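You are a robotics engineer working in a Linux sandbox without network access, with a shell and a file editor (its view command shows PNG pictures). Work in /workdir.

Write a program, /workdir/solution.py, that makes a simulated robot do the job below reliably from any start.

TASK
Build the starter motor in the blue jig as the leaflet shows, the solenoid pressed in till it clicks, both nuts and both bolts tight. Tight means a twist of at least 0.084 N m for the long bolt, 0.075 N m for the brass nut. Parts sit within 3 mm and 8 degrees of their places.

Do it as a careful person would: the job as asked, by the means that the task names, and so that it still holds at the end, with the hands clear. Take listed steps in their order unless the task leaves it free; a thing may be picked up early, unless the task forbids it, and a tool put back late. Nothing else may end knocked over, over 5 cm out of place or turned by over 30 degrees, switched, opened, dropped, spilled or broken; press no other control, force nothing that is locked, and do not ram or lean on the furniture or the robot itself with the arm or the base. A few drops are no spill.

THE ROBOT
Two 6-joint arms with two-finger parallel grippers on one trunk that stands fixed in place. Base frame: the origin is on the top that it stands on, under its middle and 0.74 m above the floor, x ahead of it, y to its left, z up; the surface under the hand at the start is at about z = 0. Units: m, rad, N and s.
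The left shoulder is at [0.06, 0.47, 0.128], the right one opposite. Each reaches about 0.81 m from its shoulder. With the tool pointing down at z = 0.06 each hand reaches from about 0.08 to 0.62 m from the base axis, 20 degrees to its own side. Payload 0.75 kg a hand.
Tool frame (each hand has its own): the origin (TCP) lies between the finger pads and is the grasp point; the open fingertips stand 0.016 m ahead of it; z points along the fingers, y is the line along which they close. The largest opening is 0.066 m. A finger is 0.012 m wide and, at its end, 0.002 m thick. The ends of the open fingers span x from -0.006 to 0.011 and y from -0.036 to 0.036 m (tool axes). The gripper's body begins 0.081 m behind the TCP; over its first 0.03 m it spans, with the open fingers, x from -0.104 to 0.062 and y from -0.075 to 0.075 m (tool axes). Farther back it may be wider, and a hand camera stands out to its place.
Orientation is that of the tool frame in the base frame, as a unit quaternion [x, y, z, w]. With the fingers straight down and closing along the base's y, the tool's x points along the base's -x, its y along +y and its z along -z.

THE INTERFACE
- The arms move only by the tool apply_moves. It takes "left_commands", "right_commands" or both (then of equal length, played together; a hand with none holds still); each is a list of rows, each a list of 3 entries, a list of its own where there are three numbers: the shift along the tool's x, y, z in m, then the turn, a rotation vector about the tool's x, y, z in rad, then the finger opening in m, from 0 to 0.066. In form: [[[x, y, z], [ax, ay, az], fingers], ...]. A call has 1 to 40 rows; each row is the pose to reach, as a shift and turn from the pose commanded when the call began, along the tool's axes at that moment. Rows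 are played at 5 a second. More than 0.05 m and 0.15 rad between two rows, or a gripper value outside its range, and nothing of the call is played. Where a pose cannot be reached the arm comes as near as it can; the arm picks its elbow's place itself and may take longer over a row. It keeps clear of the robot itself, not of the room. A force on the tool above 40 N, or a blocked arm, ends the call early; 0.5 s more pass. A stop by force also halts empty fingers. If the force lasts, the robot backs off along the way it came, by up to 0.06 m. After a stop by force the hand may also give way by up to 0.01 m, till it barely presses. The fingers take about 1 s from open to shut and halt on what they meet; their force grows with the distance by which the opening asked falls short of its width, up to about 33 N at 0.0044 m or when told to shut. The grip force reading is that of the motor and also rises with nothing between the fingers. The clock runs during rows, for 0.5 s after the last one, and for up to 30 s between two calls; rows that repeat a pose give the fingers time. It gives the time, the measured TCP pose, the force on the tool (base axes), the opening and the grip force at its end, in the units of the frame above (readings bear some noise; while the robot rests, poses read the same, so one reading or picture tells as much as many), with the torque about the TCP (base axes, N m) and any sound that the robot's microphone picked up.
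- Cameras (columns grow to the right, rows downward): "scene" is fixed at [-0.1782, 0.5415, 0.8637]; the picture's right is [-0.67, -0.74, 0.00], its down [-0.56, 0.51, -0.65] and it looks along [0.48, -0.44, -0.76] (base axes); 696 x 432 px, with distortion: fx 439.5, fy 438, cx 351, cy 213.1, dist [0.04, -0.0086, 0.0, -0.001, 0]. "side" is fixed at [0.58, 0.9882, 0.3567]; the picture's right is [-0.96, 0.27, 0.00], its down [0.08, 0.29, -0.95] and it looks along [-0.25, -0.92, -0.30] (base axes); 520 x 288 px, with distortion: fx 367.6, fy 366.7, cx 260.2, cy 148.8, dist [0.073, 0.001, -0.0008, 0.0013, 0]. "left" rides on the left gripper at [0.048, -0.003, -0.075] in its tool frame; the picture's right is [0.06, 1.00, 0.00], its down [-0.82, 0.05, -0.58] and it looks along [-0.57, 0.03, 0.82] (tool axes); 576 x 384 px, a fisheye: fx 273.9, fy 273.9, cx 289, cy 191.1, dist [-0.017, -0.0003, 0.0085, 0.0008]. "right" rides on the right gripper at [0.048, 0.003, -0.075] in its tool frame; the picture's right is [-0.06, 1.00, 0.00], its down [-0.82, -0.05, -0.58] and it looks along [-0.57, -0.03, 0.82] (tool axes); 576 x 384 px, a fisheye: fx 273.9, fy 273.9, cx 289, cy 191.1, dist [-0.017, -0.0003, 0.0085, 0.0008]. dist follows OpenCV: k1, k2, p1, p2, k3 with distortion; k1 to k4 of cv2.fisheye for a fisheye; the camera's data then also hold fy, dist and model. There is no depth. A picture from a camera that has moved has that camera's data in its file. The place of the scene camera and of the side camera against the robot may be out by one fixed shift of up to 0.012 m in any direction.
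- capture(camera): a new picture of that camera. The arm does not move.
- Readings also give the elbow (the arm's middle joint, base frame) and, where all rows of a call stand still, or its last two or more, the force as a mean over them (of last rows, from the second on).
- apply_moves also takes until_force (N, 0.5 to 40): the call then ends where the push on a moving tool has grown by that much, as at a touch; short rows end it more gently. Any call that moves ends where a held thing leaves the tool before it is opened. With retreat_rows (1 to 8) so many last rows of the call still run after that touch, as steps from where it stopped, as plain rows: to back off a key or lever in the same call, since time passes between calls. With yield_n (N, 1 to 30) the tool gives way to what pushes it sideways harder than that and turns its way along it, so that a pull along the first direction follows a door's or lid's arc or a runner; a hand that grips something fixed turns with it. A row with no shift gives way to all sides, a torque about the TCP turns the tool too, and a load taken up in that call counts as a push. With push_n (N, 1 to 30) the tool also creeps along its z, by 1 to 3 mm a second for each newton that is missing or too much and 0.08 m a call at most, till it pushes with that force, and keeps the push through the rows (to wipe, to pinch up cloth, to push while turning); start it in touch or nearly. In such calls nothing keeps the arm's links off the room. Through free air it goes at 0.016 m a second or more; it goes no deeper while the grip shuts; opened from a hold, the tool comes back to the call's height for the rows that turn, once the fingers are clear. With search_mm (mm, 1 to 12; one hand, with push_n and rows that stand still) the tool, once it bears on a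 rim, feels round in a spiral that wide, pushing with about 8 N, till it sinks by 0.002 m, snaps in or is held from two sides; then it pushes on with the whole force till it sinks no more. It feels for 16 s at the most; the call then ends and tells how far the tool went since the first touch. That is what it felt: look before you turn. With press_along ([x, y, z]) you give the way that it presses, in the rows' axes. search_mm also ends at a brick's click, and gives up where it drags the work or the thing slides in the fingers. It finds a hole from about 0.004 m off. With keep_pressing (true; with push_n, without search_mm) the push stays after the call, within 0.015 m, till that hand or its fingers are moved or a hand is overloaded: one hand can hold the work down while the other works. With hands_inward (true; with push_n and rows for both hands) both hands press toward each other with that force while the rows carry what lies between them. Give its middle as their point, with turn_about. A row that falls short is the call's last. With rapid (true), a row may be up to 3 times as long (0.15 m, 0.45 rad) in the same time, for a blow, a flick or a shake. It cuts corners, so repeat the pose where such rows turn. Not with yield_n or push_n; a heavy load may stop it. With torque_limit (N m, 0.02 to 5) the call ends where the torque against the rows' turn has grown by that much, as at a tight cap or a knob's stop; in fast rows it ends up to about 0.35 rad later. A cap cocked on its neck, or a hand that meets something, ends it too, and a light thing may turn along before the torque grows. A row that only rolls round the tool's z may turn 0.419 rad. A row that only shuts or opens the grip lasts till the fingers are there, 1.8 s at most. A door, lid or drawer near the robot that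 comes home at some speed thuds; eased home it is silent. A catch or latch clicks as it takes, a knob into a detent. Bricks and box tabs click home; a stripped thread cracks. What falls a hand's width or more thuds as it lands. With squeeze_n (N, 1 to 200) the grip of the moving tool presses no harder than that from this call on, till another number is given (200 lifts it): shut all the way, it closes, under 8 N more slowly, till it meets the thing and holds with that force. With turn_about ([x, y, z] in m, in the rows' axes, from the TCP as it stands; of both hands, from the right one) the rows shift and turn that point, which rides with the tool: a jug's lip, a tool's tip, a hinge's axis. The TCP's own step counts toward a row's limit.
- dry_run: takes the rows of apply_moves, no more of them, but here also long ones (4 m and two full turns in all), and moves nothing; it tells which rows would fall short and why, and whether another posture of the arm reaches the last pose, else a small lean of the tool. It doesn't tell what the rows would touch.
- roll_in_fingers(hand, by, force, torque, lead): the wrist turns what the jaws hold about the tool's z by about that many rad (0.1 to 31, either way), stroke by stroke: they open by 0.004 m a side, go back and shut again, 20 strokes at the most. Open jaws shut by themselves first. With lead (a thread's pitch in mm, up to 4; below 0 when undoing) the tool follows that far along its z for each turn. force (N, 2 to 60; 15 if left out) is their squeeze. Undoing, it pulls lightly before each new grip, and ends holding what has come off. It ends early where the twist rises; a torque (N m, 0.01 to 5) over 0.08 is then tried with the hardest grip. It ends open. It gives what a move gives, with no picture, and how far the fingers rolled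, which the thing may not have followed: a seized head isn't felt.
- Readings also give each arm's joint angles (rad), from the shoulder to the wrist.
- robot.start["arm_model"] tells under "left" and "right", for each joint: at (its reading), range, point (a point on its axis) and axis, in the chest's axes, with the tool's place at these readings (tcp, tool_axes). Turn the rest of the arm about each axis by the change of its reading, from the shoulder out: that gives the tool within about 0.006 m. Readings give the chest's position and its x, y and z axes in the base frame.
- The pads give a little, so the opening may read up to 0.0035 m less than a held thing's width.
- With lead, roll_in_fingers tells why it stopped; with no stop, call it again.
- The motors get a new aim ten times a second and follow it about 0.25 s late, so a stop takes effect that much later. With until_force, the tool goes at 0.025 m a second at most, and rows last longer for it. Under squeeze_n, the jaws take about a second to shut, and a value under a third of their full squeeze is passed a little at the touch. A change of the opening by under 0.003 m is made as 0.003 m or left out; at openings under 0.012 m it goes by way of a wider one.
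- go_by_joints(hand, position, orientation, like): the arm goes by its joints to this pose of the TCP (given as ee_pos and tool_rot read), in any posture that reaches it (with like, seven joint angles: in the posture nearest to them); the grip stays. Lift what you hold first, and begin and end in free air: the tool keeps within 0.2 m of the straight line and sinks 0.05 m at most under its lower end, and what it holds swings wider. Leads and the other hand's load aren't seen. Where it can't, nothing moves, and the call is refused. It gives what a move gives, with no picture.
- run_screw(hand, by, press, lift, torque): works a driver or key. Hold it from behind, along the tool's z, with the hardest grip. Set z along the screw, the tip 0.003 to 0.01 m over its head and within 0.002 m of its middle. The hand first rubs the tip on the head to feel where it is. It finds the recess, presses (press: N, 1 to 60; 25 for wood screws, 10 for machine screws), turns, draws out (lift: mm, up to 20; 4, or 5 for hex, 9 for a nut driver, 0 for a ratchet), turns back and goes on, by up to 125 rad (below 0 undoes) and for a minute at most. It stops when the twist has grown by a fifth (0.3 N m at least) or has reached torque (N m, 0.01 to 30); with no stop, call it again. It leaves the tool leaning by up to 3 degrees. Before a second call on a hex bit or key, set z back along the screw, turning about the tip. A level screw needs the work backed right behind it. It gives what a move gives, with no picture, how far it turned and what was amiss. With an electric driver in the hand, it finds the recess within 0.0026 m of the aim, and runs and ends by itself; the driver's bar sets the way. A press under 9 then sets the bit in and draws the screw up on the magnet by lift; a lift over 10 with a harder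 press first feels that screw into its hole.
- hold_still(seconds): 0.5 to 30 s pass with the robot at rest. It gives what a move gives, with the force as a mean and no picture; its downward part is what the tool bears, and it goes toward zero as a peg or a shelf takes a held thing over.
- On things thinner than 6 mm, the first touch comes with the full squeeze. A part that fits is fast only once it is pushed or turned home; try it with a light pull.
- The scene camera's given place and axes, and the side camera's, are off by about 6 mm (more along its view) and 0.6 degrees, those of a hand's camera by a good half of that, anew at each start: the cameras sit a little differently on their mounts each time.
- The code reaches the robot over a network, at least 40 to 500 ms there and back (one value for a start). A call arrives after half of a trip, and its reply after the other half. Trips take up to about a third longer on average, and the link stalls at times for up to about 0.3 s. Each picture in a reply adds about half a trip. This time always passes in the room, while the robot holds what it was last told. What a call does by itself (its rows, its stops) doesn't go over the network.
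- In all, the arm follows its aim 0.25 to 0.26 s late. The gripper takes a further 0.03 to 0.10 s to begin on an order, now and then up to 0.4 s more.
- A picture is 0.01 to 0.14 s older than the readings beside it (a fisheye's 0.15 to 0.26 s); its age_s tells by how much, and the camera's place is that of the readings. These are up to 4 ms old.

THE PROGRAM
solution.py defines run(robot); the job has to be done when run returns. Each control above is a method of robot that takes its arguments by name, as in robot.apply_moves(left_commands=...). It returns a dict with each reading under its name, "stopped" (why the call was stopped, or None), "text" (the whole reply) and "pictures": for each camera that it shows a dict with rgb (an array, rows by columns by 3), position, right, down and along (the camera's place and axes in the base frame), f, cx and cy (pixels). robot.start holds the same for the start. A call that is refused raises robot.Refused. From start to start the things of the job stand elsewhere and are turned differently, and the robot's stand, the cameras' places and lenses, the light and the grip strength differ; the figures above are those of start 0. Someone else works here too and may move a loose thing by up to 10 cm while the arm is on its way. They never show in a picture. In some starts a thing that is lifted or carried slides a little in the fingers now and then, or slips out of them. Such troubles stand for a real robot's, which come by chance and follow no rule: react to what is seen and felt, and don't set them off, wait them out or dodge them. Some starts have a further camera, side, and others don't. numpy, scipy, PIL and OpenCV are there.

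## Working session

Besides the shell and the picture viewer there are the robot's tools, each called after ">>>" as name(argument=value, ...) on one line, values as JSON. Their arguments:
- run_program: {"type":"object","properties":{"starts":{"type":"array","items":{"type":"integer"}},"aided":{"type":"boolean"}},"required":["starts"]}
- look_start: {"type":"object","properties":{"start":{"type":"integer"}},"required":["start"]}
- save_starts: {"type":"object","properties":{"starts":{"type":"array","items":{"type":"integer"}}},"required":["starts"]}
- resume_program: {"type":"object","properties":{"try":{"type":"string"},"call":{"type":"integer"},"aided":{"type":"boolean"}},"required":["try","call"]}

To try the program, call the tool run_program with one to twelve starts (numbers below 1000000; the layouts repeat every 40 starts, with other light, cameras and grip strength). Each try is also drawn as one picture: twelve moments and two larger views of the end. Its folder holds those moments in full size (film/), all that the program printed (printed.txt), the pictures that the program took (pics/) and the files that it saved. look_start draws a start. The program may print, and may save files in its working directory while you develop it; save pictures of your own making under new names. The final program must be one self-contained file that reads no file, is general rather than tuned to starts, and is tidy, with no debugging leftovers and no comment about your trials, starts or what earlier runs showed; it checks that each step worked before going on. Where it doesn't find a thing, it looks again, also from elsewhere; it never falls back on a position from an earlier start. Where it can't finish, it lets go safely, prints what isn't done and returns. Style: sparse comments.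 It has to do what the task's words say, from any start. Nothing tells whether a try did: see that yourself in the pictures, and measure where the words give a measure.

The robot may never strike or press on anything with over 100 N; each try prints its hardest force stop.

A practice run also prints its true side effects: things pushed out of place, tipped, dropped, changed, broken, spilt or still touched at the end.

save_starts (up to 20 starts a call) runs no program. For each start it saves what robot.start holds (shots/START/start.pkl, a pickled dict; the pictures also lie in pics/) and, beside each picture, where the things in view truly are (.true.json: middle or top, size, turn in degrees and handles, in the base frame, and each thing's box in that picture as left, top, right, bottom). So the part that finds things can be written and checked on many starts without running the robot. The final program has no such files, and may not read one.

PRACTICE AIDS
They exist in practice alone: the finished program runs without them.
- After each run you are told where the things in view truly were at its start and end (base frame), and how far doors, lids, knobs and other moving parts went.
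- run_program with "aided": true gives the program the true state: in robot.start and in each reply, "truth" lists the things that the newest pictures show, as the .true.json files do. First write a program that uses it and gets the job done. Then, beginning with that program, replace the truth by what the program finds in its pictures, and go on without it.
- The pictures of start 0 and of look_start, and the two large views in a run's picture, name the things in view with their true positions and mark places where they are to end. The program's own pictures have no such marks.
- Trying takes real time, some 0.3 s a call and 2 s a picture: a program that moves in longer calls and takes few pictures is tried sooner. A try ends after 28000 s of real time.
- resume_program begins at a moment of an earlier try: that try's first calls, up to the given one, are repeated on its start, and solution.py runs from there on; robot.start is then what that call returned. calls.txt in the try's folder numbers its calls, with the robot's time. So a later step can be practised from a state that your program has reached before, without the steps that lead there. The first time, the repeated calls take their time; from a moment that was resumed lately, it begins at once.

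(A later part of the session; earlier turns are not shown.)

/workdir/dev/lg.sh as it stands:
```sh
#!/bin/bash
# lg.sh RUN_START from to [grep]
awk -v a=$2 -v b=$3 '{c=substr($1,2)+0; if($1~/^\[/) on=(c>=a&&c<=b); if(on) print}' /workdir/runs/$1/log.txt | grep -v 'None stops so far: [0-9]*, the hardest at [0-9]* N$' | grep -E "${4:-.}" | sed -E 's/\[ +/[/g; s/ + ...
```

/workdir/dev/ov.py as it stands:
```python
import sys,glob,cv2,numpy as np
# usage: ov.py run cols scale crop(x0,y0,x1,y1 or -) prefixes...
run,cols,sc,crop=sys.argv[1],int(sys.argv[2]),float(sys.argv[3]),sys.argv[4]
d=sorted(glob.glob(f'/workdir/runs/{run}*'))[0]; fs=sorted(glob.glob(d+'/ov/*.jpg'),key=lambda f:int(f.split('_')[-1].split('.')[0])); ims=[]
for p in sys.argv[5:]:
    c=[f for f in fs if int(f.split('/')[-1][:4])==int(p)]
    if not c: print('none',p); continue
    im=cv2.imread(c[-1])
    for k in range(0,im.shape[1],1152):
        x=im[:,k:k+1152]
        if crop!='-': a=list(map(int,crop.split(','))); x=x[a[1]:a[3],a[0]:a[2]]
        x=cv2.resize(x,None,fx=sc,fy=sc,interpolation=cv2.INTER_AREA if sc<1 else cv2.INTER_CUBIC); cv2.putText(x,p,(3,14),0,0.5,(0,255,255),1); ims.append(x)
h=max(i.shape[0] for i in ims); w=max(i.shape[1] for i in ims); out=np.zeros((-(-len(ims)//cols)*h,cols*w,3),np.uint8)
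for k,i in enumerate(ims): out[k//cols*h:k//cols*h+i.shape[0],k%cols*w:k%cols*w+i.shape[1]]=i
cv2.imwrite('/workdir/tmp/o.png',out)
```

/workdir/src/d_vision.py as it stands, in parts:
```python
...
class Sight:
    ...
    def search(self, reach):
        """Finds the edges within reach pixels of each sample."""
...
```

```bash
cd /workdir; ls runs/053_start81/ov | awk -F_ '$1>=344 && $1<=350' | tr '\n' ' '; python3 - <<'E'
import cv2,glob,numpy as np
fs=sorted(glob.glob('runs/053_start81/ov/0344_*'),key=lambda f:int(f.split('_')[-1][:-4]))
im=cv2.imread(fs[0]); print(im.shape)
cv2.imwrite('tmp/o.png',np.hstack([cv2.resize(im[50:500,300:850],None,fx=1.7,fy=1.7),cv2.resize(im[150:600,1152+300:1152+850],None,fx=1.7,fy=1.7)]))
E
grep -h inspect runs/053*/log.txt runs/052*/log.txt | sed -E 's/\[ +/[/g; s/ +/ /g' | awk '{print}' | python3 -c "
import sys,re,collections,numpy as np
d=collections.defaultdict(list)
for l in sys.stdin:
    m=re.search(r'inspect (\w+) \[(.*?)\] (\S+) (\S+)',l)
    d[m[1]].append([*map(float,m[2].split()),float(m[3]),float(m[4])])
np.set_printoptions(precision=1,suppress=True,linewidth=150)
for k,v in d.items():
    v=np.array(v); print(k,len(v),'med',np.median(v,0),'mad',1.5*np.median(np.abs(v-np.median(v,0)),0))
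    for r in v:
        if np.hypot(r[0],r[1])>2 or abs(r[2])>1.8 or np.hypot(r[3],r[4])>3 or r[6]<0.35: print('    ',r)
"
```

```text
0344_81.jpg 0344_82.jpg 0348_83.jpg 0350_84.jpg (768, 2304, 3)
nose 16 med [ 0.3  0.1  0.2 -0.3  0.1 -0.2  0.6  0.3] mad [0.3 0.2 0.7 0.2 0.5 0.2 0.1 0.4]
pinion 16 med [-0.2  0.   0.9 -0.2  0.   0.   0.7  0.2] mad [0.8 0.4 0.7 0.4 0.7 0.2 0.1 0.3]
     [-2.1 -0.6  0.2 -1.2  1.5  0.1  0.7  0. ]
ring 16 med [ 0.1  0.2 -0.2  0.3  0.3 -0.1  0.5  0.3] mad [0.3 0.4 0.5 0.3 0.3 0.2 0.  0.4]
carrier 16 med [-0.2 -0.3  0.6 -0.2  0.1 -0.3  0.7  0.2] mad [0.4 0.9 0.2 0.3 0.2 0.5 0.1 0.3]
planet 59 med [-0.1  0.  -0.2  0.1 -0.1 -0.1  0.6  0.4] mad [0.8 0.9 0.9 0.8 0.8 0.3 0.1 0.3]
     [ 1.1 -1.2 -1.9 -0.6 -0.1 -0.3  0.7  0.5]
     [-0.9 -2.  -3.1 -0.3 -0.3 -0.4  0.6  0.6]
     [-13.4  -4.    4.5  -2.2   0.3  -8.3   0.6   0.6]
     [ 6.3  6.4  7.4 20.6  3.4 10.7  0.4  0.4]
     [-2.3  3.5 -0.7  0.2  0.3 -0.4  0.3  0.3]
     [-3.6  0.1  0.2 -0.1 -0.4 -0.1  0.3  0.4]
     [-4.  -2.4  6.2  0.3 -0.3 -0.1  0.2  0.4]
     [-0.2 -5.  10.8  5.1 13.8 -5.9  0.4  0.4]
     [ -1.7   5.6  -4.4  24.2 -40.7  -0.1   0.6   0.6]
     [-0.5 -1.1  0.   0.   0.  -0.1  0.   0.2]
     [-1.9  1.9 -1.9  0.4 -0.1  0.   0.6  0. ]
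     [ 0.3  1.1 -5.2  0.6  0.3 -0.7  0.5  0. ]
     [-3.8 -0.7 -3.5  1.7  0.7 -0.1  0.6  0. ]
     [12.3 -1.  27.6  9.8 -5.8 16.6  0.7  0.7]
     [0.9 3.8 5.5 7.3 0.5 0.  0.4 0.5]
     [-4.   9.5 25.6 35.7 24.8 21.1  0.4  0.4]
     [-0.   9.  27.6 36.7 18.7 -0.4  0.4  0.4]
     [ -0.9  -7.8  13.6 -42.5 -18.7  -3.3   0.6   0.6]
     [-2.4 -3.2  9.2  2.7 -0.1 -0.3  0.2  0.4]
     [ 1.5 -0.2 -0.6 -1.1 -5.4  0.3  0.6  0. ]
     [ 2.5 -1.6 -2.4 -0.9 -1.4 -0.1  0.8  0. ]
     [-0.1 -7.1  1.   6.3 13.1  4.3  0.6  0.6]
bearing 14 med [-0.1 -0.3  0.6  0.2  0.6  0.1  0.5  0.5] mad [0.5 0.8 1.3 1.8 0.9 0.4 0.1 0.2]
     [ 0.2 -1.   1.4  1.7  4.  -0.2  0.6  0. ]
     [-0.5  0.1  0.8 -2.9  0.9  0.   0.4  0.5]
     [-0.1 -2.1  1.8  3.2  6.6  0.1  0.3  0.4]
armature 13 med [0.  0.  0.2 0.  0.2 0.3 0.6 0.6] mad [1.2 0.8 0.3 0.3 0.3 0.6 0.  0.1]
     [-2.4 -2.7  0.4 -1.7  1.7  0.3  0.6  0. ]
barrel 13 med [ 0.   0.  -0.5 -0.2  0.  -0.3  0.7  0.6] mad [0.2 0.3 0.3 0.2 0.  1.2 0.1 0.3]
plunger 13 med [ 0.3 -0.6  0.3 -0.8 -0.2  0.2  0.6  0.5] mad [0.8 0.6 0.4 0.6 0.6 0.5 0.  0.2]
     [ 1.1 -2.7  0.  -2.7 -1.2  0.4  0.6  0. ]
     [-0.6 -2.   0.3 -1.6  0.6  0.2  0.6  0. ]
solenoid 12 med [ 0.6  0.3  0.2 -0.1  0.1 -0.3  0.6  0.6] mad [0.4 0.4 0.4 0.2 0.4 0.7 0.  0.1]
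     [ 3.3  0.8 -0.7 -0.  -2.2 -2.2  0.5  0.6]
nut 33 med [ 0.1  0.7 -0.1 -0.2  0.1 -0.6  0.5  0.4] mad [1.2 1.5 1.  0.8 0.8 1.5 0.2 0.3]
     [-6.6  3.9 -1.4  0.7  0.2 -1.5  0.4  0.4]
     [ 2.6  1.5 -2.   0.   0.  -1.3  0.3  0.3]
     [-6.8 -2.   0.3 -0.  -0.4  1.4  0.4  0.5]
     [ 4.1  2.2 -2.4 -0.2  0.3  1.9  0.3  0.4]
     [-14.8   2.9  36.2  20.8   6.4  16.    0.4   0.4]
     [ 3.3  1.5 -2.   0.2  0.1 -0.6  0.3  0.3]
     [ 2.2  1.9 -0.5  0.1  0.1 -1.1  0.2  0.2]
     [ 1.   0.2 -1.   0.   0.1 -1.6  0.2  0.3]
     [ 1.4  1.6  0.6 -0.6 -0.   1.7  0.7  0.7]
     [-0.1 -0.3 -2.2 -0.3  0.2 -1.2  0.7  0.6]
     [ 0.1 -0.7  0.3  0.9 -3.7 -0.3  0.6  0. ]
     [-2.8  3.3 -1.7 -6.3  4.8 -2.9  0.3  0.3]
     [ -1.2   5.9 -14.3  -3.4  -1.7  -5.    0.3   0.3]
     [ 1.   2.6 -1.2 -0.4  0.8 -1.4  0.3  0.4]
     [ -1.9   0.7  45.6 -36.   10.6  20.    0.5   0.5]
     [ 0.7  2.3  3.9  1.5 -0.7 -0.1  0.4  0.4]
     [-7.6 -1.7 -5.6 -7.2 11.5 -0.3  0.3  0.4]
     [-6.1 15.4 41.9 22.6  9.3  6.4  0.4  0.4]
     [  0.1   1.3 -12.5   3.8  -8.    2.7   0.6   0. ]
brushes 10 med [ 0.1  0.2  0.4 -0.6  0.6 -0.1  0.5  0.5] mad [0.3 0.5 0.5 0.3 0.3 0.4 0.  0.1]
cover 10 med [ 0.3  0.5  0.6 -0.1 -0.1 -0.2  0.6  0.6] mad [0.5 0.4 0.8 0.2 0.3 0.7 0.  0.1]
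     [ 0.5  0.2  1.9 -0.1  0.2 -0.2  0.6  0. ]
bolt 30 med [ 0.1  0.2  0.4  0.1 -0.2  0.4  0.5  0.5] mad [1.6 1.  1.1 0.6 1.  1.5 0.1 0.2]
     [ 0.3  0.1 -2.1 -0.  -0.8  0.7  0.5  0.6]
     [-0.3  1.8 -5.1  0.1  1.7 -4.9  0.5  0.5]
     [-0.  -0.7  3.4  0.   0.1  0.9  0.7  0.7]
     [-0.1 -0.2  3.6  1.  -0.   2.7  0.6  0.5]
     [-0.6 -1.5  3.2 -1.2  0.3  0.8  0.5  0.6]
     [ 1.8  0.4  3.3 -0.3 -0.9 -0.4  0.6  0.6]
     [-4.6 -2.5  0.1 -1.   2.   4.9  0.6  0.6]
     [ 2.1  1.8  0.2  0.4 -1.4  1.2  0.5  0.5]
     [ 3.   4.7  2.9  0.8 -0.3 -0.6  0.7  0.8]
     [ 6.7 -0.8  4.  -0.2 -3.8 -1.9  0.6  0. ]
     [-3.  -0.2  3.6  0.1  0.7  1.3  0.5  0. ]
     [ 4.1  3.3  0.7  1.7 -2.2  1.1  0.6  0. ]
     [ 0.7  2.9  0.8  2.5 -1.1  0.2  0.1  0.2]
     [ -2.9 -10.4  -7.5  -4.7   2.8  -0.3   0.2   0.3]
     [-1.2 -1.3  1.9 -1.1  1.7 24.   0.6  0.6]
     [ 3.3  0.   1.   0.2 -1.4  0.6  0.5  0. ]
     [ 1.9 -1.7  0.1 -1.1 -0.6  0.2  0.6  0. ]
     [ 3.6  0.7 -0.4  0.6 -0.9 -0.   0.5  0. ]
```

View /workdir/tmp/o.png

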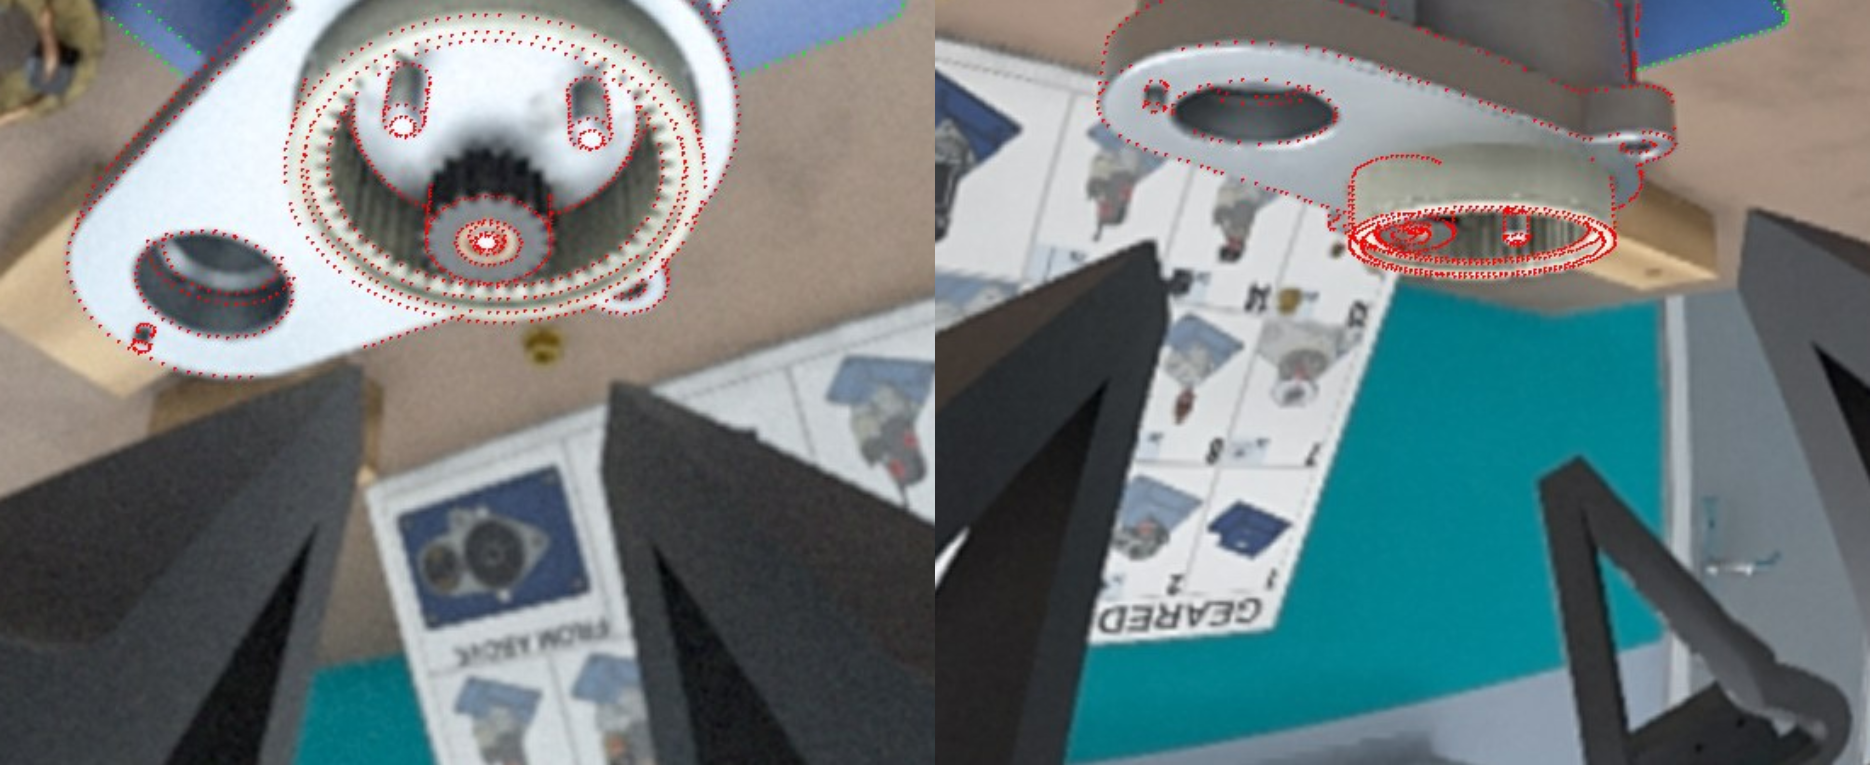

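```bash
cd /workdir; W=170 dev/lg.sh 053_start84 1069 1565 'plan |lower 0|pressed|caught|down|inspect|TROUBLE|TRUTH|reply|CHECK|over' | head -230
```

```text
[1069 1760s] inspect cover [-0.8 -0.5 1.5 -0. -0. -0.8] 0.59 0.61
[1069 1760s] TRUTH [('nose casting', [0.323, 0.056, 0.079], -90.0, 0), ('brush cover', [0.325, 0.072, 0.22], -92.0, 0)]
[1069 1760s] CHECKPOINT place bolt rss 354 1069 real 1520 wait 1184 cpu 172
[1069 1760s] plan left [np.int64(4), np.int64(10)] True -3.08 -1.00 [2. 12.]
[1092 1808s] over bolt [-2.4 -2.7 0.2 -1.3 1.1 -0.7] 0.62 0.51 0.60 [('est-true', array([0.1, -2. , -0.2]), 2, 2.4)]
[1097 1816s] over bolt [1. 1.3 -0.1 0.8 -0.3 -1.5] 0.52 0.54 0.51 [('est-true', array([-0.5, -0.7, 0.2]), 0, 1.0)]
[1107 1829s] over bolt [0.5 -0.9 -0.1 -0.5 -0.4 -1.5] 0.57 0.52 0.58 [('est-true', array([-0.2, -1. , -0.8]), 1, 0.1)]
[1120 1850s] lower 0.00 [-0.7 -0.5 -0.7] [0. -0.9 2.6] 10.00
[1125 1857s] over bolt [-2.8 6.3 1.6 1.9 1.3 0.8] 0.56 0.47 0.33 [('est-true', array([-3.5, 1. , 1.6]), 1, 2.7)]
[1133 1868s] over bolt [5.7 -1.6 2.3 -0.2 -2.3 0. ] 0.40 0.41 0.65 [('est-true', array([-0. , 1.3, 1.7]), 2, 2.5)]
[1141 1879s] over bolt [-4.8 6.5 0.5 2.3 2. 0.8] 0.55 0.53 0.46 [('est-true', array([-4.2, 2.7, 2.5]), 2, 3.1)]
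[1146 1886s] lower 0.00 [-0.7 -2.6 4.7] [-0.8 -0.1 6.4] 10.00
[1146 1886s] caught 4.75 [0. 0.]
[1151 1893s] over bolt [6. -2.1 0.4 -0.6 -2.4 -0.9] 0.39 0.45 0.62 [('est-true', array([-0.1, 3.8, -0.4]), 3, 2.2)]
[1158 1903s] over bolt [-4.9 4. 0.3 1.7 1.9 -0.2] 0.53 0.53 0.49 [('est-true', array([-4.5, 2.7, 1.1]), 2, 2.4)]
[1164 1912s] over bolt [5. -4.4 -0.9 -1.6 -2.2 -0.2] 0.43 0.36 0.65 [('est-true', array([-0.7, 1.8, 0.5]), 4, 2.9)]
[1166 1917s] lower 0.00 [1.6 -4.1 3.9] [1.7 -0.9 7.6] 10.00
[1166 1917s] caught 3.90 [0. 0.]
[1171 1924s] over bolt [-4.6 6.6 0.7 2.7 2. 0.2] 0.57 0.55 0.38 [('est-true', array([-4.1, 1.9, -1.1]), 1, 3.2)]
[1179 1935s] over bolt [-8.8 4.8 -2. 2.6 3.7 0.5] 0.55 0.38 0.35 [('est-true', array([-8.6, -0.1, -1.3]), 4, 4.6)]
[1187 1947s] over bolt [-8.5 4.1 2. 1.4 3.8 -0.5] 0.50 0.38 0.44 [('est-true', array([-10.2, -0.3, -0.7]), 6, 3.7)]
[1196 1959s] lower 0.00 [-1.4 -3.6 5.9] [-2.5 -0.9 7.3] 10.20
[1196 1959s] caught 5.87 [0.6 0.1]
[1201 1966s] over bolt [-8.7 1.9 1.6 0.5 4. -0.8] 0.43 0.43 0.38 [('est-true', array([-10.2, -4.6, -1.3]), 6, 4.1)]
[1209 1977s] over bolt [12.5 -0. -0.4 -0.5 -5.2 -1.1] 0.34 0.51 0.40 [('est-true', array([-1. , 2.5, 0.6]), 5, 5.6)]
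[1214 1985s] over bolt [5.4 -4.6 -0.1 -2.1 -2.4 -0.8] 0.36 0.34 0.56 [('est-true', array([0.3, -1.5, 0.4]), 4, 3.4)]
[1223 1997s] lower 0.00 [1.5 -1.1 3.2] [-0.8 -0.5 4.4] 8.80
[1224 1998s] pressed [2.6 -3.9 3. ] [-0.1 -0.9 9.2] 8.80
[1224 1998s] caught 2.96 [0.1 -0.8]
[1229 2007s] over bolt [8.2 3.3 0.5 0.9 -3.5 -0.7] 0.45 0.56 0.34 [('est-true', array([-0.4, 0.3, -1.8]), 4, 3.4)]
[1237 2018s] over bolt [-5.7 -10.5 -0.8 -4.4 2.4 -1.3] 0.39 0.32 0.53 [('est-true', array([1. , -6.6, -0. ]), 2, 4.9)]
[1245 2030s] over bolt [-0.8 -2.8 -0.4 -1.2 0.2 -0.8] 0.37 0.49 0.33 [('est-true', array([1.3, -6.9, 0.3]), 7, 1.3)]
[1254 2041s] lower 0.00 [2. -1. 1.5] [-1.1 1.2 1.4] 8.90
[1255 2042s] pressed [1.6 -0. -2.8] [0.7 -0.5 4.9] 8.90
[1255 2042s] down [1.4 -0.4 -2.8 -0.2 0.6 0.4]
[1260 2046s] inspect bolt [-0.3 1.8 -5.1 0.1 1.7 -4.9] 0.48 0.54
[1260 2046s] plan left [np.int64(20), np.int64(1)] True -0.90 -0.80 [0. 20.]
[1277 2081s] over bolt [-1. 0.7 0.2 0.1 0.4 -0.2] 0.55 0.59 0.60 [('est-true', array([1.1, -1.2, -3.2]), 1, 0.2)]
[1285 2094s] over bolt [-0.6 0.9 0.2 0.4 0.2 -0.6] 0.54 0.62 0.53 [('est-true', array([0.6, -0.4, -0.1]), 1, 0.1)]
[1293 2106s] over bolt [-0.4 0.9 -0.3 0.6 0.2 -0.8] 0.52 0.46 0.56 [('est-true', array([1.2, -1.7, -2. ]), 1, 0.8)]
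[1304 2124s] lower 0.00 [1.3 1.1 -0.2] [1.4 -0.3 2.5] 10.00
[1309 2134s] over bolt [-0.4 1.5 0.4 0.3 -0.3 -1.5] 0.47 0.49 0.58 [('est-true', array([0.6, 2.1, 2.3]), 2, 0.2)]
[1314 2141s] lower 0.00 [3. -3.5 2.6] [0.9 -3.1 8.9] 10.00
[1315 2142s] pressed [3.2 -3.6 2.7] [1.9 -3.9 11.2] 10.00
[1315 2142s] down [2.2 -4.3 2.7 -1.2 -0.5 -0. ]
[1320 2146s] inspect bolt [-0. -0.7 3.4 0. 0.1 0.9] 0.66 0.66
[1320 2146s] plan left [np.int64(16), np.int64(0)] True -1.21 -1.00 [0. 20.]
[1337 2180s] over bolt [-1.5 -2.2 -0.2 -0.6 0.5 -0.8] 0.69 0.62 0.50 [('est-true', array([-0. , -1. , 0.6]), 1, 1.1)]
[1342 2188s] over bolt [0.9 1.6 -0.1 0.9 -0.5 -1.2] 0.70 0.56 0.48 [('est-true', array([-0.3, 0.6, 2. ]), 0, 0.9)]
[1349 2197s] over bolt [-0.2 -0.6 0.1 -0.5 0.2 -0.8] 0.70 0.51 0.56 [('est-true', array([-0. , -0.7, -0.2]), 1, 0.4)]
[1361 2216s] lower 0.00 [-0. -0.5 0.1] [0.2 -0.6 1.9] 11.90
[1366 2221s] over bolt [-4.1 -8. -2.5 -2.2 1.2 -0.4] 0.48 0.56 0.54 [('est-true', array([0.5, 1.3, 1. ]), 1, 0.9)]
[1369 2226s] lower 0.00 [1.1 -2.4 2.1] [-0.1 0.2 4.6] 11.90
[1370 2228s] pressed [2.4 -5.4 2.1] [0. -1.1 8.9] 11.90
[1370 2228s] down [-2.1 -5.6 2.1 -1.2 0.6 0.4]
[1375 2232s] inspect bolt [-0.1 -0.2 3.6 1. -0. 2.7] 0.58 0.50
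[1375 2232s] plan left [np.int64(8), np.int64(9)] True -1.11 -0.80 [0. 20.]
[1392 2262s] over bolt [0.8 -0.7 -0.2 -0.2 -0.6 0.6] 0.43 0.56 0.64 [('est-true', array([0.3, -0.8, -4.1]), 1, 0.5)]
[1398 2273s] over bolt [-1.7 0.1 0.2 -0.1 0.9 0.3] 0.29 0.64 0.52 [('est-true', array([0.1, -1.1, -0.7]), 0, 0.2)]
[1404 2284s] over bolt [-2. 3.8 -0.3 1.5 1.1 0.2] 0.31 0.50 0.62 [('est-true', array([-0. , -0.6, -0.5]), 1, 0.5)]
[1418 2305s] lower 0.00 [0.7 2.2 -0.3] [0.2 -0.2 2.7] 8.80
[1424 2315s] over bolt [1.3 -0.7 -0.3 -0.1 -0.8 0.7] 0.38 0.56 0.60 [('est-true', array([0.5, 0.2, -0.8]), 1, 0.6)]
[1429 2320s] over bolt [-0.2 0.7 0.5 0.2 0.2 0.9] 0.25 0.59 0.51 [('est-true', array([0.4, 0.5, -2.1]), 0, 0.7)]
[1434 2325s] over bolt [0.2 1.5 0.4 0.6 -0. 0.9] 0.22 0.40 0.59 [('est-true', array([0.2, 0.7, 0.2]), 1, 0.4)]
[1436 2329s] lower 0.00 [-0.3 0.3 -0.8] [-0.4 0. 6.5] 8.80
[1437 2330s] pressed [1. -1.1 -0.8] [-0.8 0.1 9.3] 8.80
[1437 2330s] down [0.5 -1.4 -0.8 -0.4 -0.1 -0.1]
[1442 2334s] inspect bolt [-0.3 0.5 -0.3 0.2 0.1 1.8] 0.59 0.70
[1442 2334s] TRUTH [('brush cover', [0.325, 0.071, 0.22], -90.0, 0), ('long bolt', [0.367, 0.071, 0.173], -102.0, 0), ('long bolt', [0.486, -0.144, 0.071], -100.0, 2)]
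[1442 2334s] CHECKPOINT place bolt rss 354 1442 real 2605 wait 2218 cpu 221
[1442 2334s] plan right [np.int64(12), np.int64(10)] True -1.00 -1.00 [0. 20.]
[1461 2372s] over bolt [-2.3 0.5 0.8 0.3 0.8 0.3] 0.56 0.59 0.50 [('est-true', array([0.4, -0.2, 1.7]), 0, 1.3)]
[1470 2387s] over bolt [1.7 -0. -0. -0. -1.1 0.5] 0.65 0.53 0.59 [('est-true', array([0.6, 1.7, -0.6]), 2, 1.2)]
[1478 2400s] over bolt [0.2 -0.6 0.8 -0.4 0.1 0.7] 0.60 0.56 0.54 [('est-true', array([0.3, 1.4, -0. ]), 1, 0.5)]
[1492 2421s] lower 0.00 [0.2 0.2 0.6] [0.3 1.1 3.2] 9.80
[1497 2435s] over bolt [0.4 1.9 -0.3 0.8 -0.3 1.6] 0.21 0.62 0.58 [('est-true', array([-1.5, 0.9, 0.8]), 0, 0.7)]
[1500 2440s] lower 0.00 [0.3 -0.6 0.4] [4.5 8.1 1.9] 9.80
[1501 2441s] pressed [0.6 1.9 -2.4] [1.5 2.6 5.8] 9.80
[1501 2441s] down [1.9 -0.6 -2.4 -0.2 -0.4 -0.1]
[1506 2446s] inspect bolt [-0.6 -1.5 3.2 -1.2 0.3 0.8] 0.52 0.55
[1506 2446s] plan left [np.int64(12), np.int64(2)] True -0.60 -0.60 [0. 20.]
[1524 2480s] over bolt [-1.2 0.3 0.5 0.3 0.8 -0.3] 0.53 0.52 0.72 [('est-true', array([-0.5, 1.8, 1.6]), 2, 1.0)]
[1532 2491s] over bolt [-2.1 0.1 -0.1 0. 0.8 -0.6] 0.51 0.62 0.49 [('est-true', array([0.6, 0. , 1.3]), 1, 1.0)]
[1545 2512s] lower 0.00 [0.3 -0.2 1.1] [3.6 -5.7 2.5] 10.10
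[1550 2518s] over bolt [-0.6 -0.9 -0.1 -0.5 0.7 -0.7] 0.53 0.60 0.52 [('est-true', array([0. , -0.2, 1.2]), 1, 0.6)]
[1555 2525s] lower 0.00 [-1.1 -0.8 0. ] [-1.3 2.2 7.1] 10.10
[1556 2526s] pressed [-0. -2.5 0.1] [2.5 -5.9 5.3] 10.10
[1556 2526s] down [-2.4 0.7 0.1 -0.1 0.8 0.1]
[1561 2530s] inspect bolt [0.4 0.6 1. -0. -0.5 0.1] 0.53 0.53
[1561 2530s] TRUTH [('brush cover', [0.325, 0.071, 0.22], -90.0, 0), ('long bolt', [0.367, 0.071, 0.173], -102.0, 0), ('long bolt', [0.283, 0.07, 0.173], -107.0, 0)]
[1561 2530s] CHECKPOINT snug bolt rss 354 1561 real 2812 wait 2411 cpu 235
```

```bash
cd /workdir; python3 dev/ov.py 053_start84 3 0.55 - 1125 1133 1309
```

```text
(no output)
```

View /workdir/tmp/o.png

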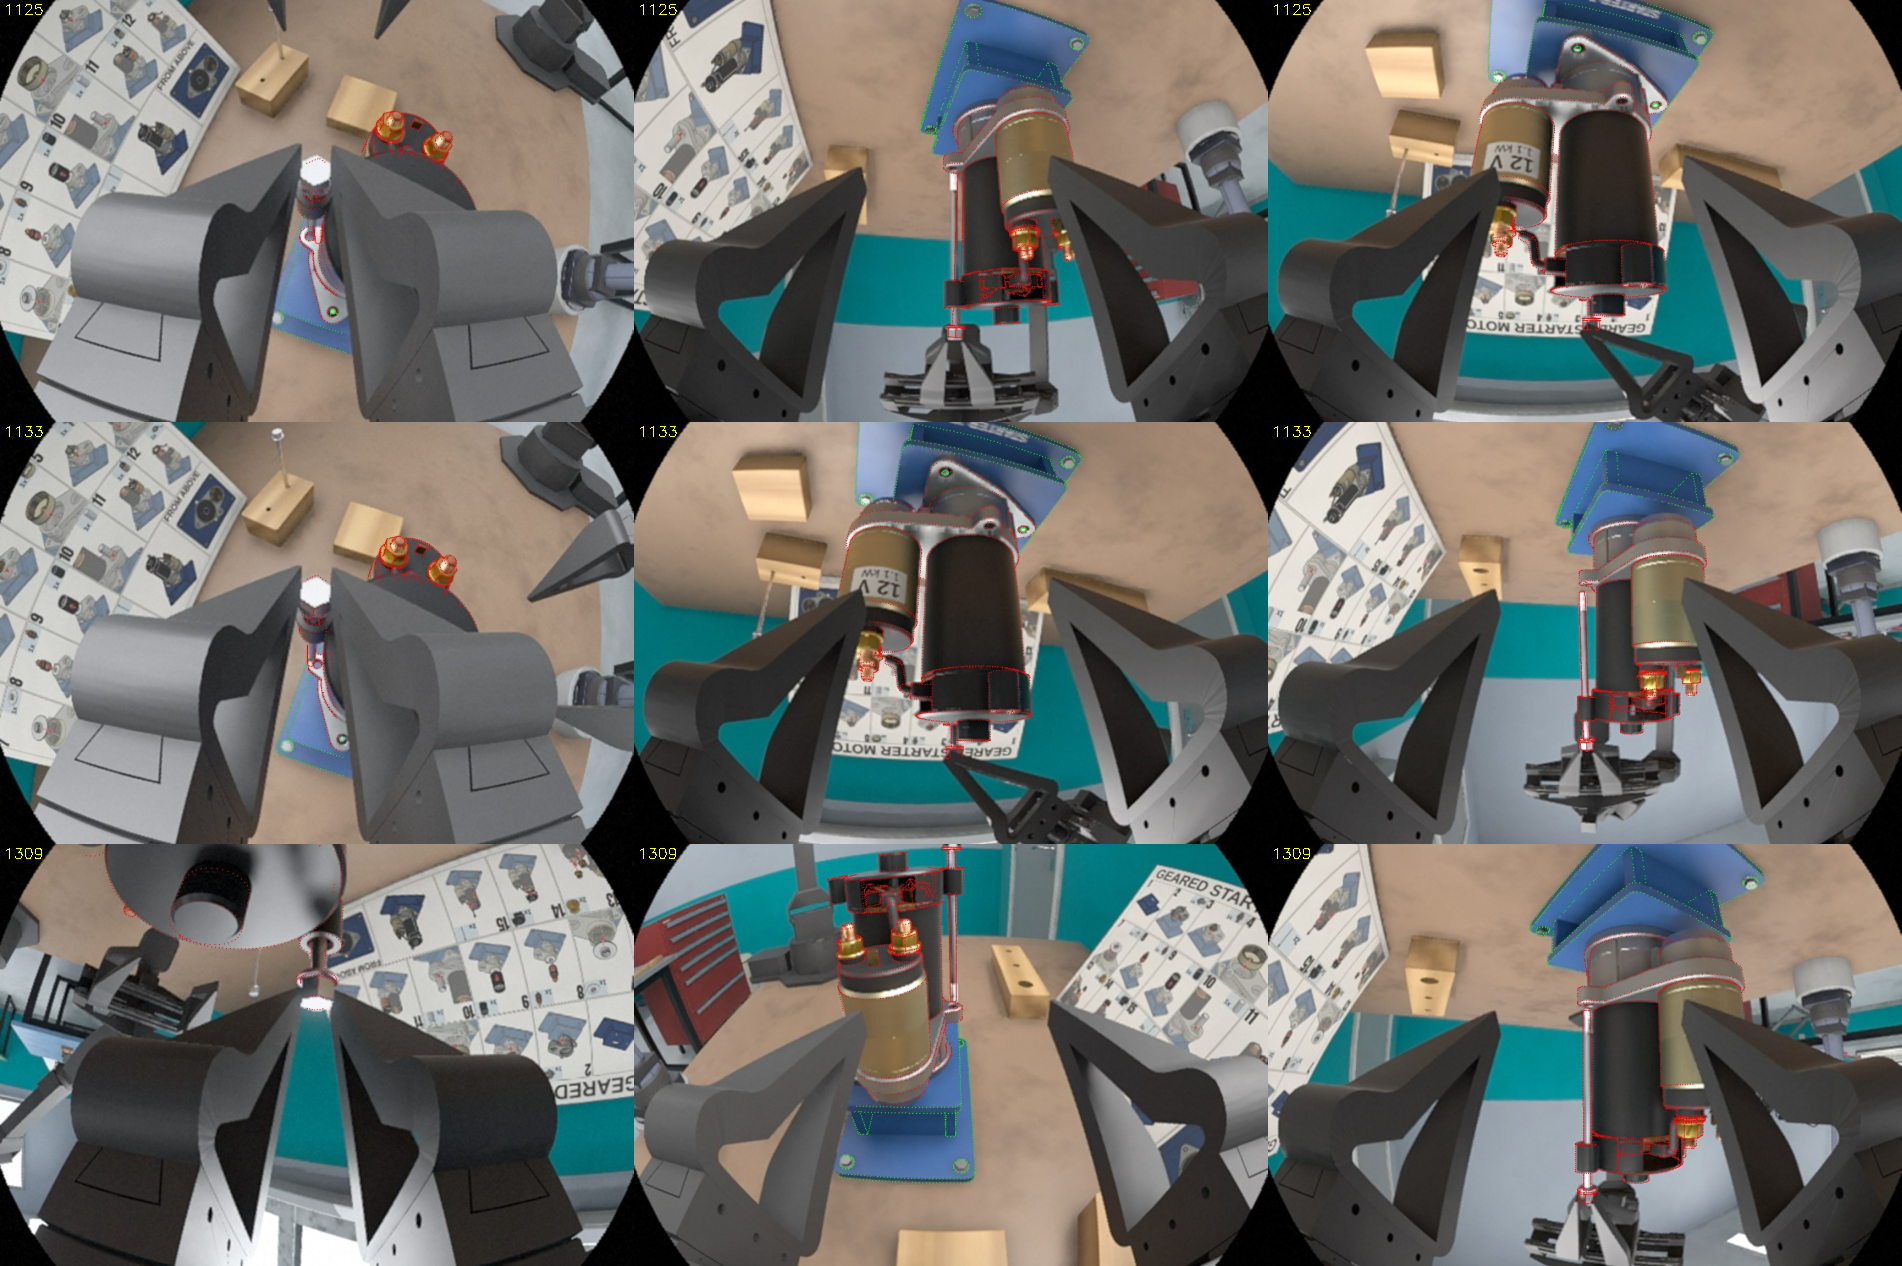

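```bash
cd /workdir; grep -n -A14 'def make_bolt\|def make_cover\|def make_nose\|def make_nut\|def make_planet' src/c_models.py | cut -c1-200; grep -n EARS src/c_models.py | head -3; cat src/g_look.py
```

```text
39:def make_nose():
40-    return Shape([
41-        tube(STEEL, 24.7, 0, 12), plate(STEEL, [(0, 0, 39.9), *[(x, y, 11.2) for x, y in PINS]], 12, 19.3),
42-        tube(STEEL, 35.1, 19.3, 56.2), plate(STEEL, [(0, 0, 36.8), (*SIDE_BORE, 29)], 56.2, 66.5),
43-        *[plate(STEEL, [(x, y, 7.8), (x, y * 0.75, 10.9)], 56.2, 66.5) for x, y in EARS],
44-        tube(STEEL, 23.6, 40.1, 56.2, at=SIDE_BORE), tube(STEEL, 1.8, 66.5, 70.8, at=(84.9, 0)),
45-        Turned(CUT, [(0, 0), (16.7, 0), (16.7, 31.5), (22, 31.5), (26.8, 29.8), (26.8, 53.5), (30.5, 53.5),
46-                     (30.5, 66.5), (0, 66.5)]),
47-        tube(CUT, 15.2, 57.6, 66.5, at=SIDE_BORE), tube(CUT, 11.8, 41.2, 57.6, at=SIDE_BORE),
48-        *[tube(CUT, 4.9, 12, 19.3, at=at) for at in PINS], *[tube(CUT, 3.5, 56.2, 66.5, at=at) for at in EARS]])
49-
50-
51-def make_pinion():
52-    return Shape([
53-        tube(DARK, 11.3, 0, 24.8), tube(DARK, 7.8, 24.8, 32.1),
--
72:def make_planet():
73-    return Shape([tube(DARK, 9.7, 0, 12), Turned(COPPER, [(2.4, 0), (5, 0), (5, 12.4), (2.4, 12.4)]),
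74-                  tube(CUT, 2.4, 0, 13)], 1, 0.5, rough=0.4)
75-
76-
77-def make_bearing():
78-    return Shape([tube(WHITE, 26.9, 0, 2), tube(WHITE, 10.5, 2, 10.5),
79-                  Turned(CUT, [(0, 0), (6.8, 0), (6.8, 7.5), (8.1, 10.5), (0, 10.5)])], 1.5, 0.5)
80-
81-
82-def make_armature():
83-    return Shape([
84-        tube(DARK, 5.4, 0, 12.5), tube(STEEL, 5.6, 12.5, 24.5),
85-        Turned(COPPER, [(0, 24.5), (14.8, 24.5), (19.1, 27.6), (22.1, 33.4), (0, 33.4)]), tube(DARK, 22.2, 33.4, 71.9),
86-        Turned(COPPER, [(0, 71.9), (20.1, 71.9), (20.6, 79), (13.9, 87.6), (13.9, 107.2), (0, 107.2)]),
--
121:def make_cover():
122-    notch = (-30, 55.9)
123-    return Shape([
124-        tube(DARK, 35.4, 0, 22.9, 33.3), prism(CUT, [(0, 0), *[polar(60, a) for a in notch]], 0, 22.9),
125-        *[block(DARK, 33.3, 35.4, 0, side, 0, 22.9, degrees=a) for a, side in zip(notch, (-0.8, 0.8))],
126-        Turned(DARK, [(0, 22.9), (35.4, 22.9), (35.4, 23.2), (10.1, 25.6), (10.1, 37.5), (0, 37.5)]),
127-        *[tube(DARK, 7.4, 5.3, 24.5, 4.2, at) for at in EARS]], 1.5, 0.7)
128-
129-
130:def make_nut():
131-    return Shape([Turned(BRASS, [(0, 0), (8.4, 0), (8.4, 0.2), (6, 2.5), (0, 2.6)]), hexagon(BRASS, 12.5, 1, 9.1), tube(CUT, 4.1, 0, 9.1)], 0.8, 0.4, rough=0.25)
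132-
133-
134:def make_bolt():
135-    return Shape([tube(STEEL, 2.5, 0, 125.4), tube(STEEL, 6.7, 125.4, 125.4 + 1.5), hexagon(STEEL, 10.4, 125.4 + 1.5, 134)], 1, 0.5)
136-
137-
138-def make_palm():
139-    return Shape([block(DARK, -24, 24, -78, 78, -112, -80), block(DARK, -30, 30, -32, 32, -260, -112),
140-                  block(DARK, 24, 64, -14, 14, -100, -66), block(DARK, -106, -30, -42, 42, -150, -104)], 12, 4)
141-
142-
143-def make_rack():
144-    return Shape([block(WOOD, -30, 30, -115, 115, 0, 42),
145-                  *[tube(CUT, r, 4, 42, at=(0, y)) for y, r in ((-78, 13), (0, 7), (78, 7))]], 4, 2)
146-
147-
148-def make_pad():
3:EARS = [(0, 42), (0, -42)]
43:        *[plate(STEEL, [(x, y, 7.8), (x, y * 0.75, 10.9)], 56.2, 66.5) for x, y in EARS],
48:        *[tube(CUT, 4.9, 12, 19.3, at=at) for at in PINS], *[tube(CUT, 3.5, 56.2, 66.5, at=at) for at in EARS]])


# ---------------------------------------------------------------- looking with the hands' cameras

def fingers_at(chain, gap):
    return [(shape_of(name), [*chain, shift(y=side * gap / 2)]) for name, side in (('fingerp', 1), ('fingerm', -1))]


class View:
    """A picture from a hand's camera, with the true pose of that hand still to be fitted."""

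    def __init__(self, arm, doubt=1.0):
        self.arm, self.picture = arm, arm.picture()
        self.q, self.gap = arm.q, arm.gap
        if arm.sighted is not None:
            doubt *= min(1.0, 0.35 + 2 * np.abs(arm.q - arm.sighted).max())
        self.tool = Guess(arm.tool, min(0.0022 * doubt, 0.0075), 0.012 * doubt, (0, 0, -0.03))
        self.camera = [self.tool, arm.mount]
        for shape, chain in fingers_at([inv(arm.mount)], self.gap):
            for solid in shape.solids:
                rim = apply(Sight.product(chain), np.concatenate([edge[0] for edge in solid.edges(4)]) * MM)
                rim = rim[unit(rim)[:, 2] > 0.15]
                if len(rim) > 2:
                    hull = cv2.convexHull(self.picture.pixels(rim).astype(np.int32))
                    cv2.fillConvexPoly(self.picture.blocked, hull, 1)
                    cv2.polylines(self.picture.blocked, [hull], True, 1, 7)


def screens_before(eye, solid, solids):
    """The solids, each a shape with a chain, that may hide a part of this one."""
    def cone(shape, chain):
        ray = apply(Sight.product(chain), shape.middle) - eye
        return unit(ray), np.arcsin(min(1, shape.radius / norm(ray))), norm(ray)

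    way, width, far = cone(*solid)
    found = []
    for other in solids:
        ray, spread, away = cone(*other)
        if other is not solid and way @ ray > np.cos(width + spread) and away - other[0].radius < far + solid[0].radius:
            found.append((away, other))
    return [other for _, other in sorted(found, key=lambda entry: entry[0])]


def sights_of(room, views, things, chains=None):
    """Sights of these things in these views; chains gives the poses of those being fitted."""
    chains, sights = chains or {}, []
    tools = {arm: arm.tool for arm in room.arms} | {view.arm: view.tool for view in views}
    chains = {arm.held: [tools[arm], arm.grip] for arm in room.arms if arm.held} | chains
    solids = {t: (t.shape, chains.get(t, [t.T])) for t in [*room.things, *things]
              if t in chains or not (t.covered or t.lost or t.name == 'leaflet')}
    for view in views:
        eye, other = Sight.product(view.camera), room.other(view.arm)
        hand = [*fingers_at([tools[other]], other.gap), (shape_of('palm'), [tools[other]])]
        for thing in things:
            shape, chain = solids[thing]
            middle = apply(inv(eye) @ Sight.product(chain), shape.middle)
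            if norm(middle) < 0.42 and unit(middle)[2] > 0.4 - shape.radius / norm(middle):
                screens = screens_before(eye[:3, 3], solids[thing], [*solids.values(), *hand])
                trust = 0.15 if thing is view.arm.held and thing.name == 'bolt' else min(1, 0.2 / norm(middle)) ** 2
                sights.append(Sight(view.picture, view.camera, shape, chain, screens, trust))
                sights[-1].thing, sights[-1].view = thing, view
    return sights


def agreement(sights, thing=None, view=None):
    """The share of the expected edges that the pictures show."""
    chosen = [s for s in sights if thing in (None, s.thing) and view in (None, s.view) and len(s.k) >= 8]
    return sum(s.match() * len(s.k) for s in chosen) / max(1, sum(len(s.k) for s in chosen))


def support(sights):
    """The edges that are there, less a share of all that are expected."""
    return sum(s.trust * (s.match() - 0.3) * len(s.k) / (s.k[-1] + 1) for s in sights if len(s.k) >= 8)


def viewpoints(arm, target, distances, rises, above=0.25):
    """Postures whose camera shows the target above the picture's middle, with the ways they look."""
    grid = np.meshgrid(np.arange(24) * np.pi / 12, np.array(rises) * DEG, distances, [0, np.pi])
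    azimuth, rise, distance, roll = (a.ravel() for a in grid)
    frames = spin(2, azimuth) @ spin(1, np.pi / 2 + rise)
    frames[:, :3, 3] = target - distance[:, None] * frames[:, :3, 2]
    q = arm.solve(frames @ spin(2, roll - np.pi / 2) @ rx(-above) @ inv(arm.mount))
    keep = slack(q) > 0.08
    return q[keep], frames[keep]


def calibrate_mount(arm, room):
    """Fits the camera's place on the hand to the fingers that it sees."""
    mount, sights = Guess(arm.mount, 0.002, 0.005), []
    for opening in (OPEN, 0.02):
        arm.set_fingers(opening)
        picture = arm.picture()
        picture.blocked[300:] = 1
        sights += [Sight(picture, [mount], *finger) for finger in fingers_at([], arm.gap)]
    hunt(sights, mount)
    fit(sights, [mount], (2.5, 1.5, 1, 0.7))
    arm.mount = mount.T
    arm.set_fingers(OPEN)


def blue_spot(picture, camera):
    """The middle of the largest patch of the jig's blue on the bench, and its area."""
    x, y = np.meshgrid(np.arange(0.1, 0.52, 0.004), np.arange(-0.35, 0.35, 0.004))
    points = np.stack([x, y, np.full(x.shape, 0.03)], -1)
    pixels = picture.pixels(apply(inv(camera), points))
    r, g, b = np.moveaxis(cv2.remap(picture.rgb, pixels.astype('f4'), None, cv2.INTER_LINEAR) + 4.0, -1, 0)
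    blue = ndimage.binary_opening(picture.shows(pixels) & (b > 1.45 * r) & (b > 1.25 * g), iterations=2)
    patches, count = ndimage.label(ndimage.binary_closing(blue, iterations=4))
    if not count:
        return None, 0
    patch = patches == np.bincount(patches[patches > 0]).argmax()
    return points[patch].mean(0), patch.sum() * 0.004 ** 2


def find_jig(room):
    """Finds the jig in the scene camera or, failing that, from the hands."""
    for arm in (None, *room.arms, None):
        if arm:
            q, _ = viewpoints(arm, np.array([0.3, 0, 0]), [0.38], [60, 75])
            room.travel(arm, q[np.abs(q - arm.q).max(1).argmin()])
        picture = arm.picture() if arm else Picture(room.robot.capture(camera='scene')['pictures']['scene'])
        place, area = blue_spot(picture, picture.given)
        if area > 0.008:
            jig = Guess(shift(*place[:2]) @ rz(-np.pi / 2), (0.015, 0.015, 0.005), (0.005, 0.005, 0.08))
            sights = [Sight(picture, [picture.given], shape_of('jig'), [jig])]
            hunt(sights, jig)
            fit(sights, [jig])
            if sights[0].match() > 0.25:
                return Thing('jig', shift(*jig.T[:2, 3]) @ rz(heading(jig.T[:3, 0])))
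        if arm:
            room.park(arm)
    raise Trouble("the jig wasn't found")


def calibrate_arm(room, arm, jig, views):
    """Learns the arm's errors from four more views of the jig, in postures as unlike as can be."""
    q, _ = viewpoints(arm, jig.middle, [0.24, 0.3], [45, 60, 75, 88])
    q = q[(room.clearance(arm, q, OPEN, 0.04) > 0.03) & (slack(q) > 0.15)]
    tried, before = [], len(views)
    while len(views) < before + 4:
        if len(tried) == 10 or not len(q):
            raise Trouble(f"the {arm.name} camera doesn't make out the jig")
        novelty = np.linalg.norm((q[:, None] - tried) * [1, 2, 2, 1, 1, 0.4], axis=-1).min(1) if tried else -np.abs(q - arm.q).max(1)
        tried.append(q[novelty.argmax()])
        room.travel(arm, tried[-1])
        view = View(arm, 2.5 if len(views) > before else 4)
        sights = sights_of(room, [view], [jig])
        hunt(sights, view.tool, 8000)
        fit(sights, [view.tool], (6, 4, 2.5, 1.5, 1, 0.7))
        if agreement(sights) > 0.35:
            views.append(view)
            room.learn(views)
```

```bash
cd /workdir; for r in runs/053*; do echo == $r; grep -h 'reply' $r/log.txt | grep -v 'None stops so far: [0-9]*, the hardest at [0-9]* N$' | grep -v 'torque against\|the twist\|torque' | sed -E 's/ +/ /g; s/\(the readings are from after the stop\)//; s/the commanded pose is now the measured one//; s/reply apply_moves//' | cut -c1-170 | head -24; done
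```

```text
== runs/053_start103
[273 445s]  None left hand out of reach, approached as far as the arm can: row 3 (row 3: the arm would meet the robot's body; short by 0.006 m and 0.0 rad)
[282 472s]  None left hand out of reach, approached as far as the arm can: row 5 (row 5: the arm would meet the robot's body; short by 0.005 m and 0.0 rad)
[392 607s]  stopped in row 1 (left hand): the held thing left the tool;  
[428 647s]  stopped in row 1 (left hand): the held thing left the tool;  
[723 1014s]  None heard: thud
[731 1031s]  stopped in row 2 (right hand): the force on the tool passed its limit at 42 N ;  
[751 1066s]  stopped in row 2 (right hand): the force on the tool passed its limit at 40 N ;  
[948 1347s]  None heard: thud
[1028 1471s]  None heard: thud
== runs/053_start120
[271 486s]  stopped in row 7 (left hand): the held thing left the tool;  heard: thud
[734 1134s]  None heard: snap
[898 1403s]  stopped in row 11 (right hand): the held thing left the tool;  
[1078 1769s]  stopped in row 1 (right hand): the held thing left the tool;  
== runs/053_start122
[603 908s]  stopped in row 7 (right hand): the force on the tool passed its limit at 40 N ;  
[679 1037s]  None heard: snap
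[811 1234s]  stopped in row 8 (right hand): the held thing left the tool;  
[827 1257s]  stopped in row 3 (right hand): the held thing left the tool;  
[841 1276s]  stopped in row 3 (right hand): the held thing left the tool;  
[1367 2197s]  stopped in row 16 (left hand): the held thing left the tool;  
[1383 2224s]  stopped in row 12 (left hand): the held thing left the tool;  
== runs/053_start81
[595 979s]  stopped in row 4 (right hand): the held thing left the tool;  
[672 1145s]  stopped in row 7 (right hand): the force on the tool passed its limit at 41 N ;  
[814 1412s]  None heard: thud
[818 1420s]  None heard: thud, thud, thud, thud
== runs/053_start84
[105 218s]  stopped in row 1 (left hand): the held thing left the tool;  
[513 829s]  stopped in row 3 (left hand): the force on the tool passed its limit at 40 N ;  
[667 1071s]  None heard: snap
[683 1098s]  stopped in row 1 (left hand): the held thing left the tool;  
[828 1370s]  stopped in row 16 (right hand): the held thing left the tool;  
[847 1404s]  stopped in row 30 (right hand): the held thing left the tool;  
[862 1423s]  stopped in row 1 (right hand): the held thing left the tool;  
[877 1446s]  stopped in row 7 (right hand): the held thing left the tool;  
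[1634 2672s]  stopped in row 12 (left hand): the held thing left the tool;  
[1710 2823s]  stopped in row 12 (left hand): the held thing left the tool;  
[1724 2849s]  stopped in row 8 (left hand): the held thing left the tool;  
[1741 2874s]  stopped in row 8 (left hand): the held thing left the tool;  
[1755 2897s]  stopped in row 4 (left hand): the held thing left the tool;  
[1769 2920s]  stopped in row 10 (left hand): the held thing left the tool;  
== runs/053_start86
[662 970s]  None heard: snap
[1087 1618s]  stopped in row 7 (right hand): the held thing left the tool;  
== runs/053_start87
[302 529s]  stopped in row 1 (right hand): the held thing left the tool;  
[340 585s]  stopped in row 1 (left hand): the held thing left the tool;  
[678 1075s]  None heard: snap
[680 1079s]  stopped in row 7 (right hand): the force on the tool passed its limit at 42 N ;  
[722 1159s]  None heard: pop
[730 1173s]  None heard: snap
== runs/053_start91
[304 526s]  stopped in row 1 (left hand): the held thing left the tool;  
[485 777s]  stopped in row 5 (left hand): the force on the tool passed its limit at 40 N ;  
[621 993s]  stopped in row 4 (right hand): the force on the tool passed its limit at 40 N ;  
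[676 1083s]  None heard: snap
[1340 2221s]  stopped in row 5 (right hand): the held thing left the tool;  
[1355 2244s]  stopped in row 5 (right hand): the held thing left the tool;  
[1369 2266s]  stopped in row 5 (right hand): the held thing left the tool;  
[1386 2291s]  stopped in row 7 (right hand): the held thing left the tool;  
```

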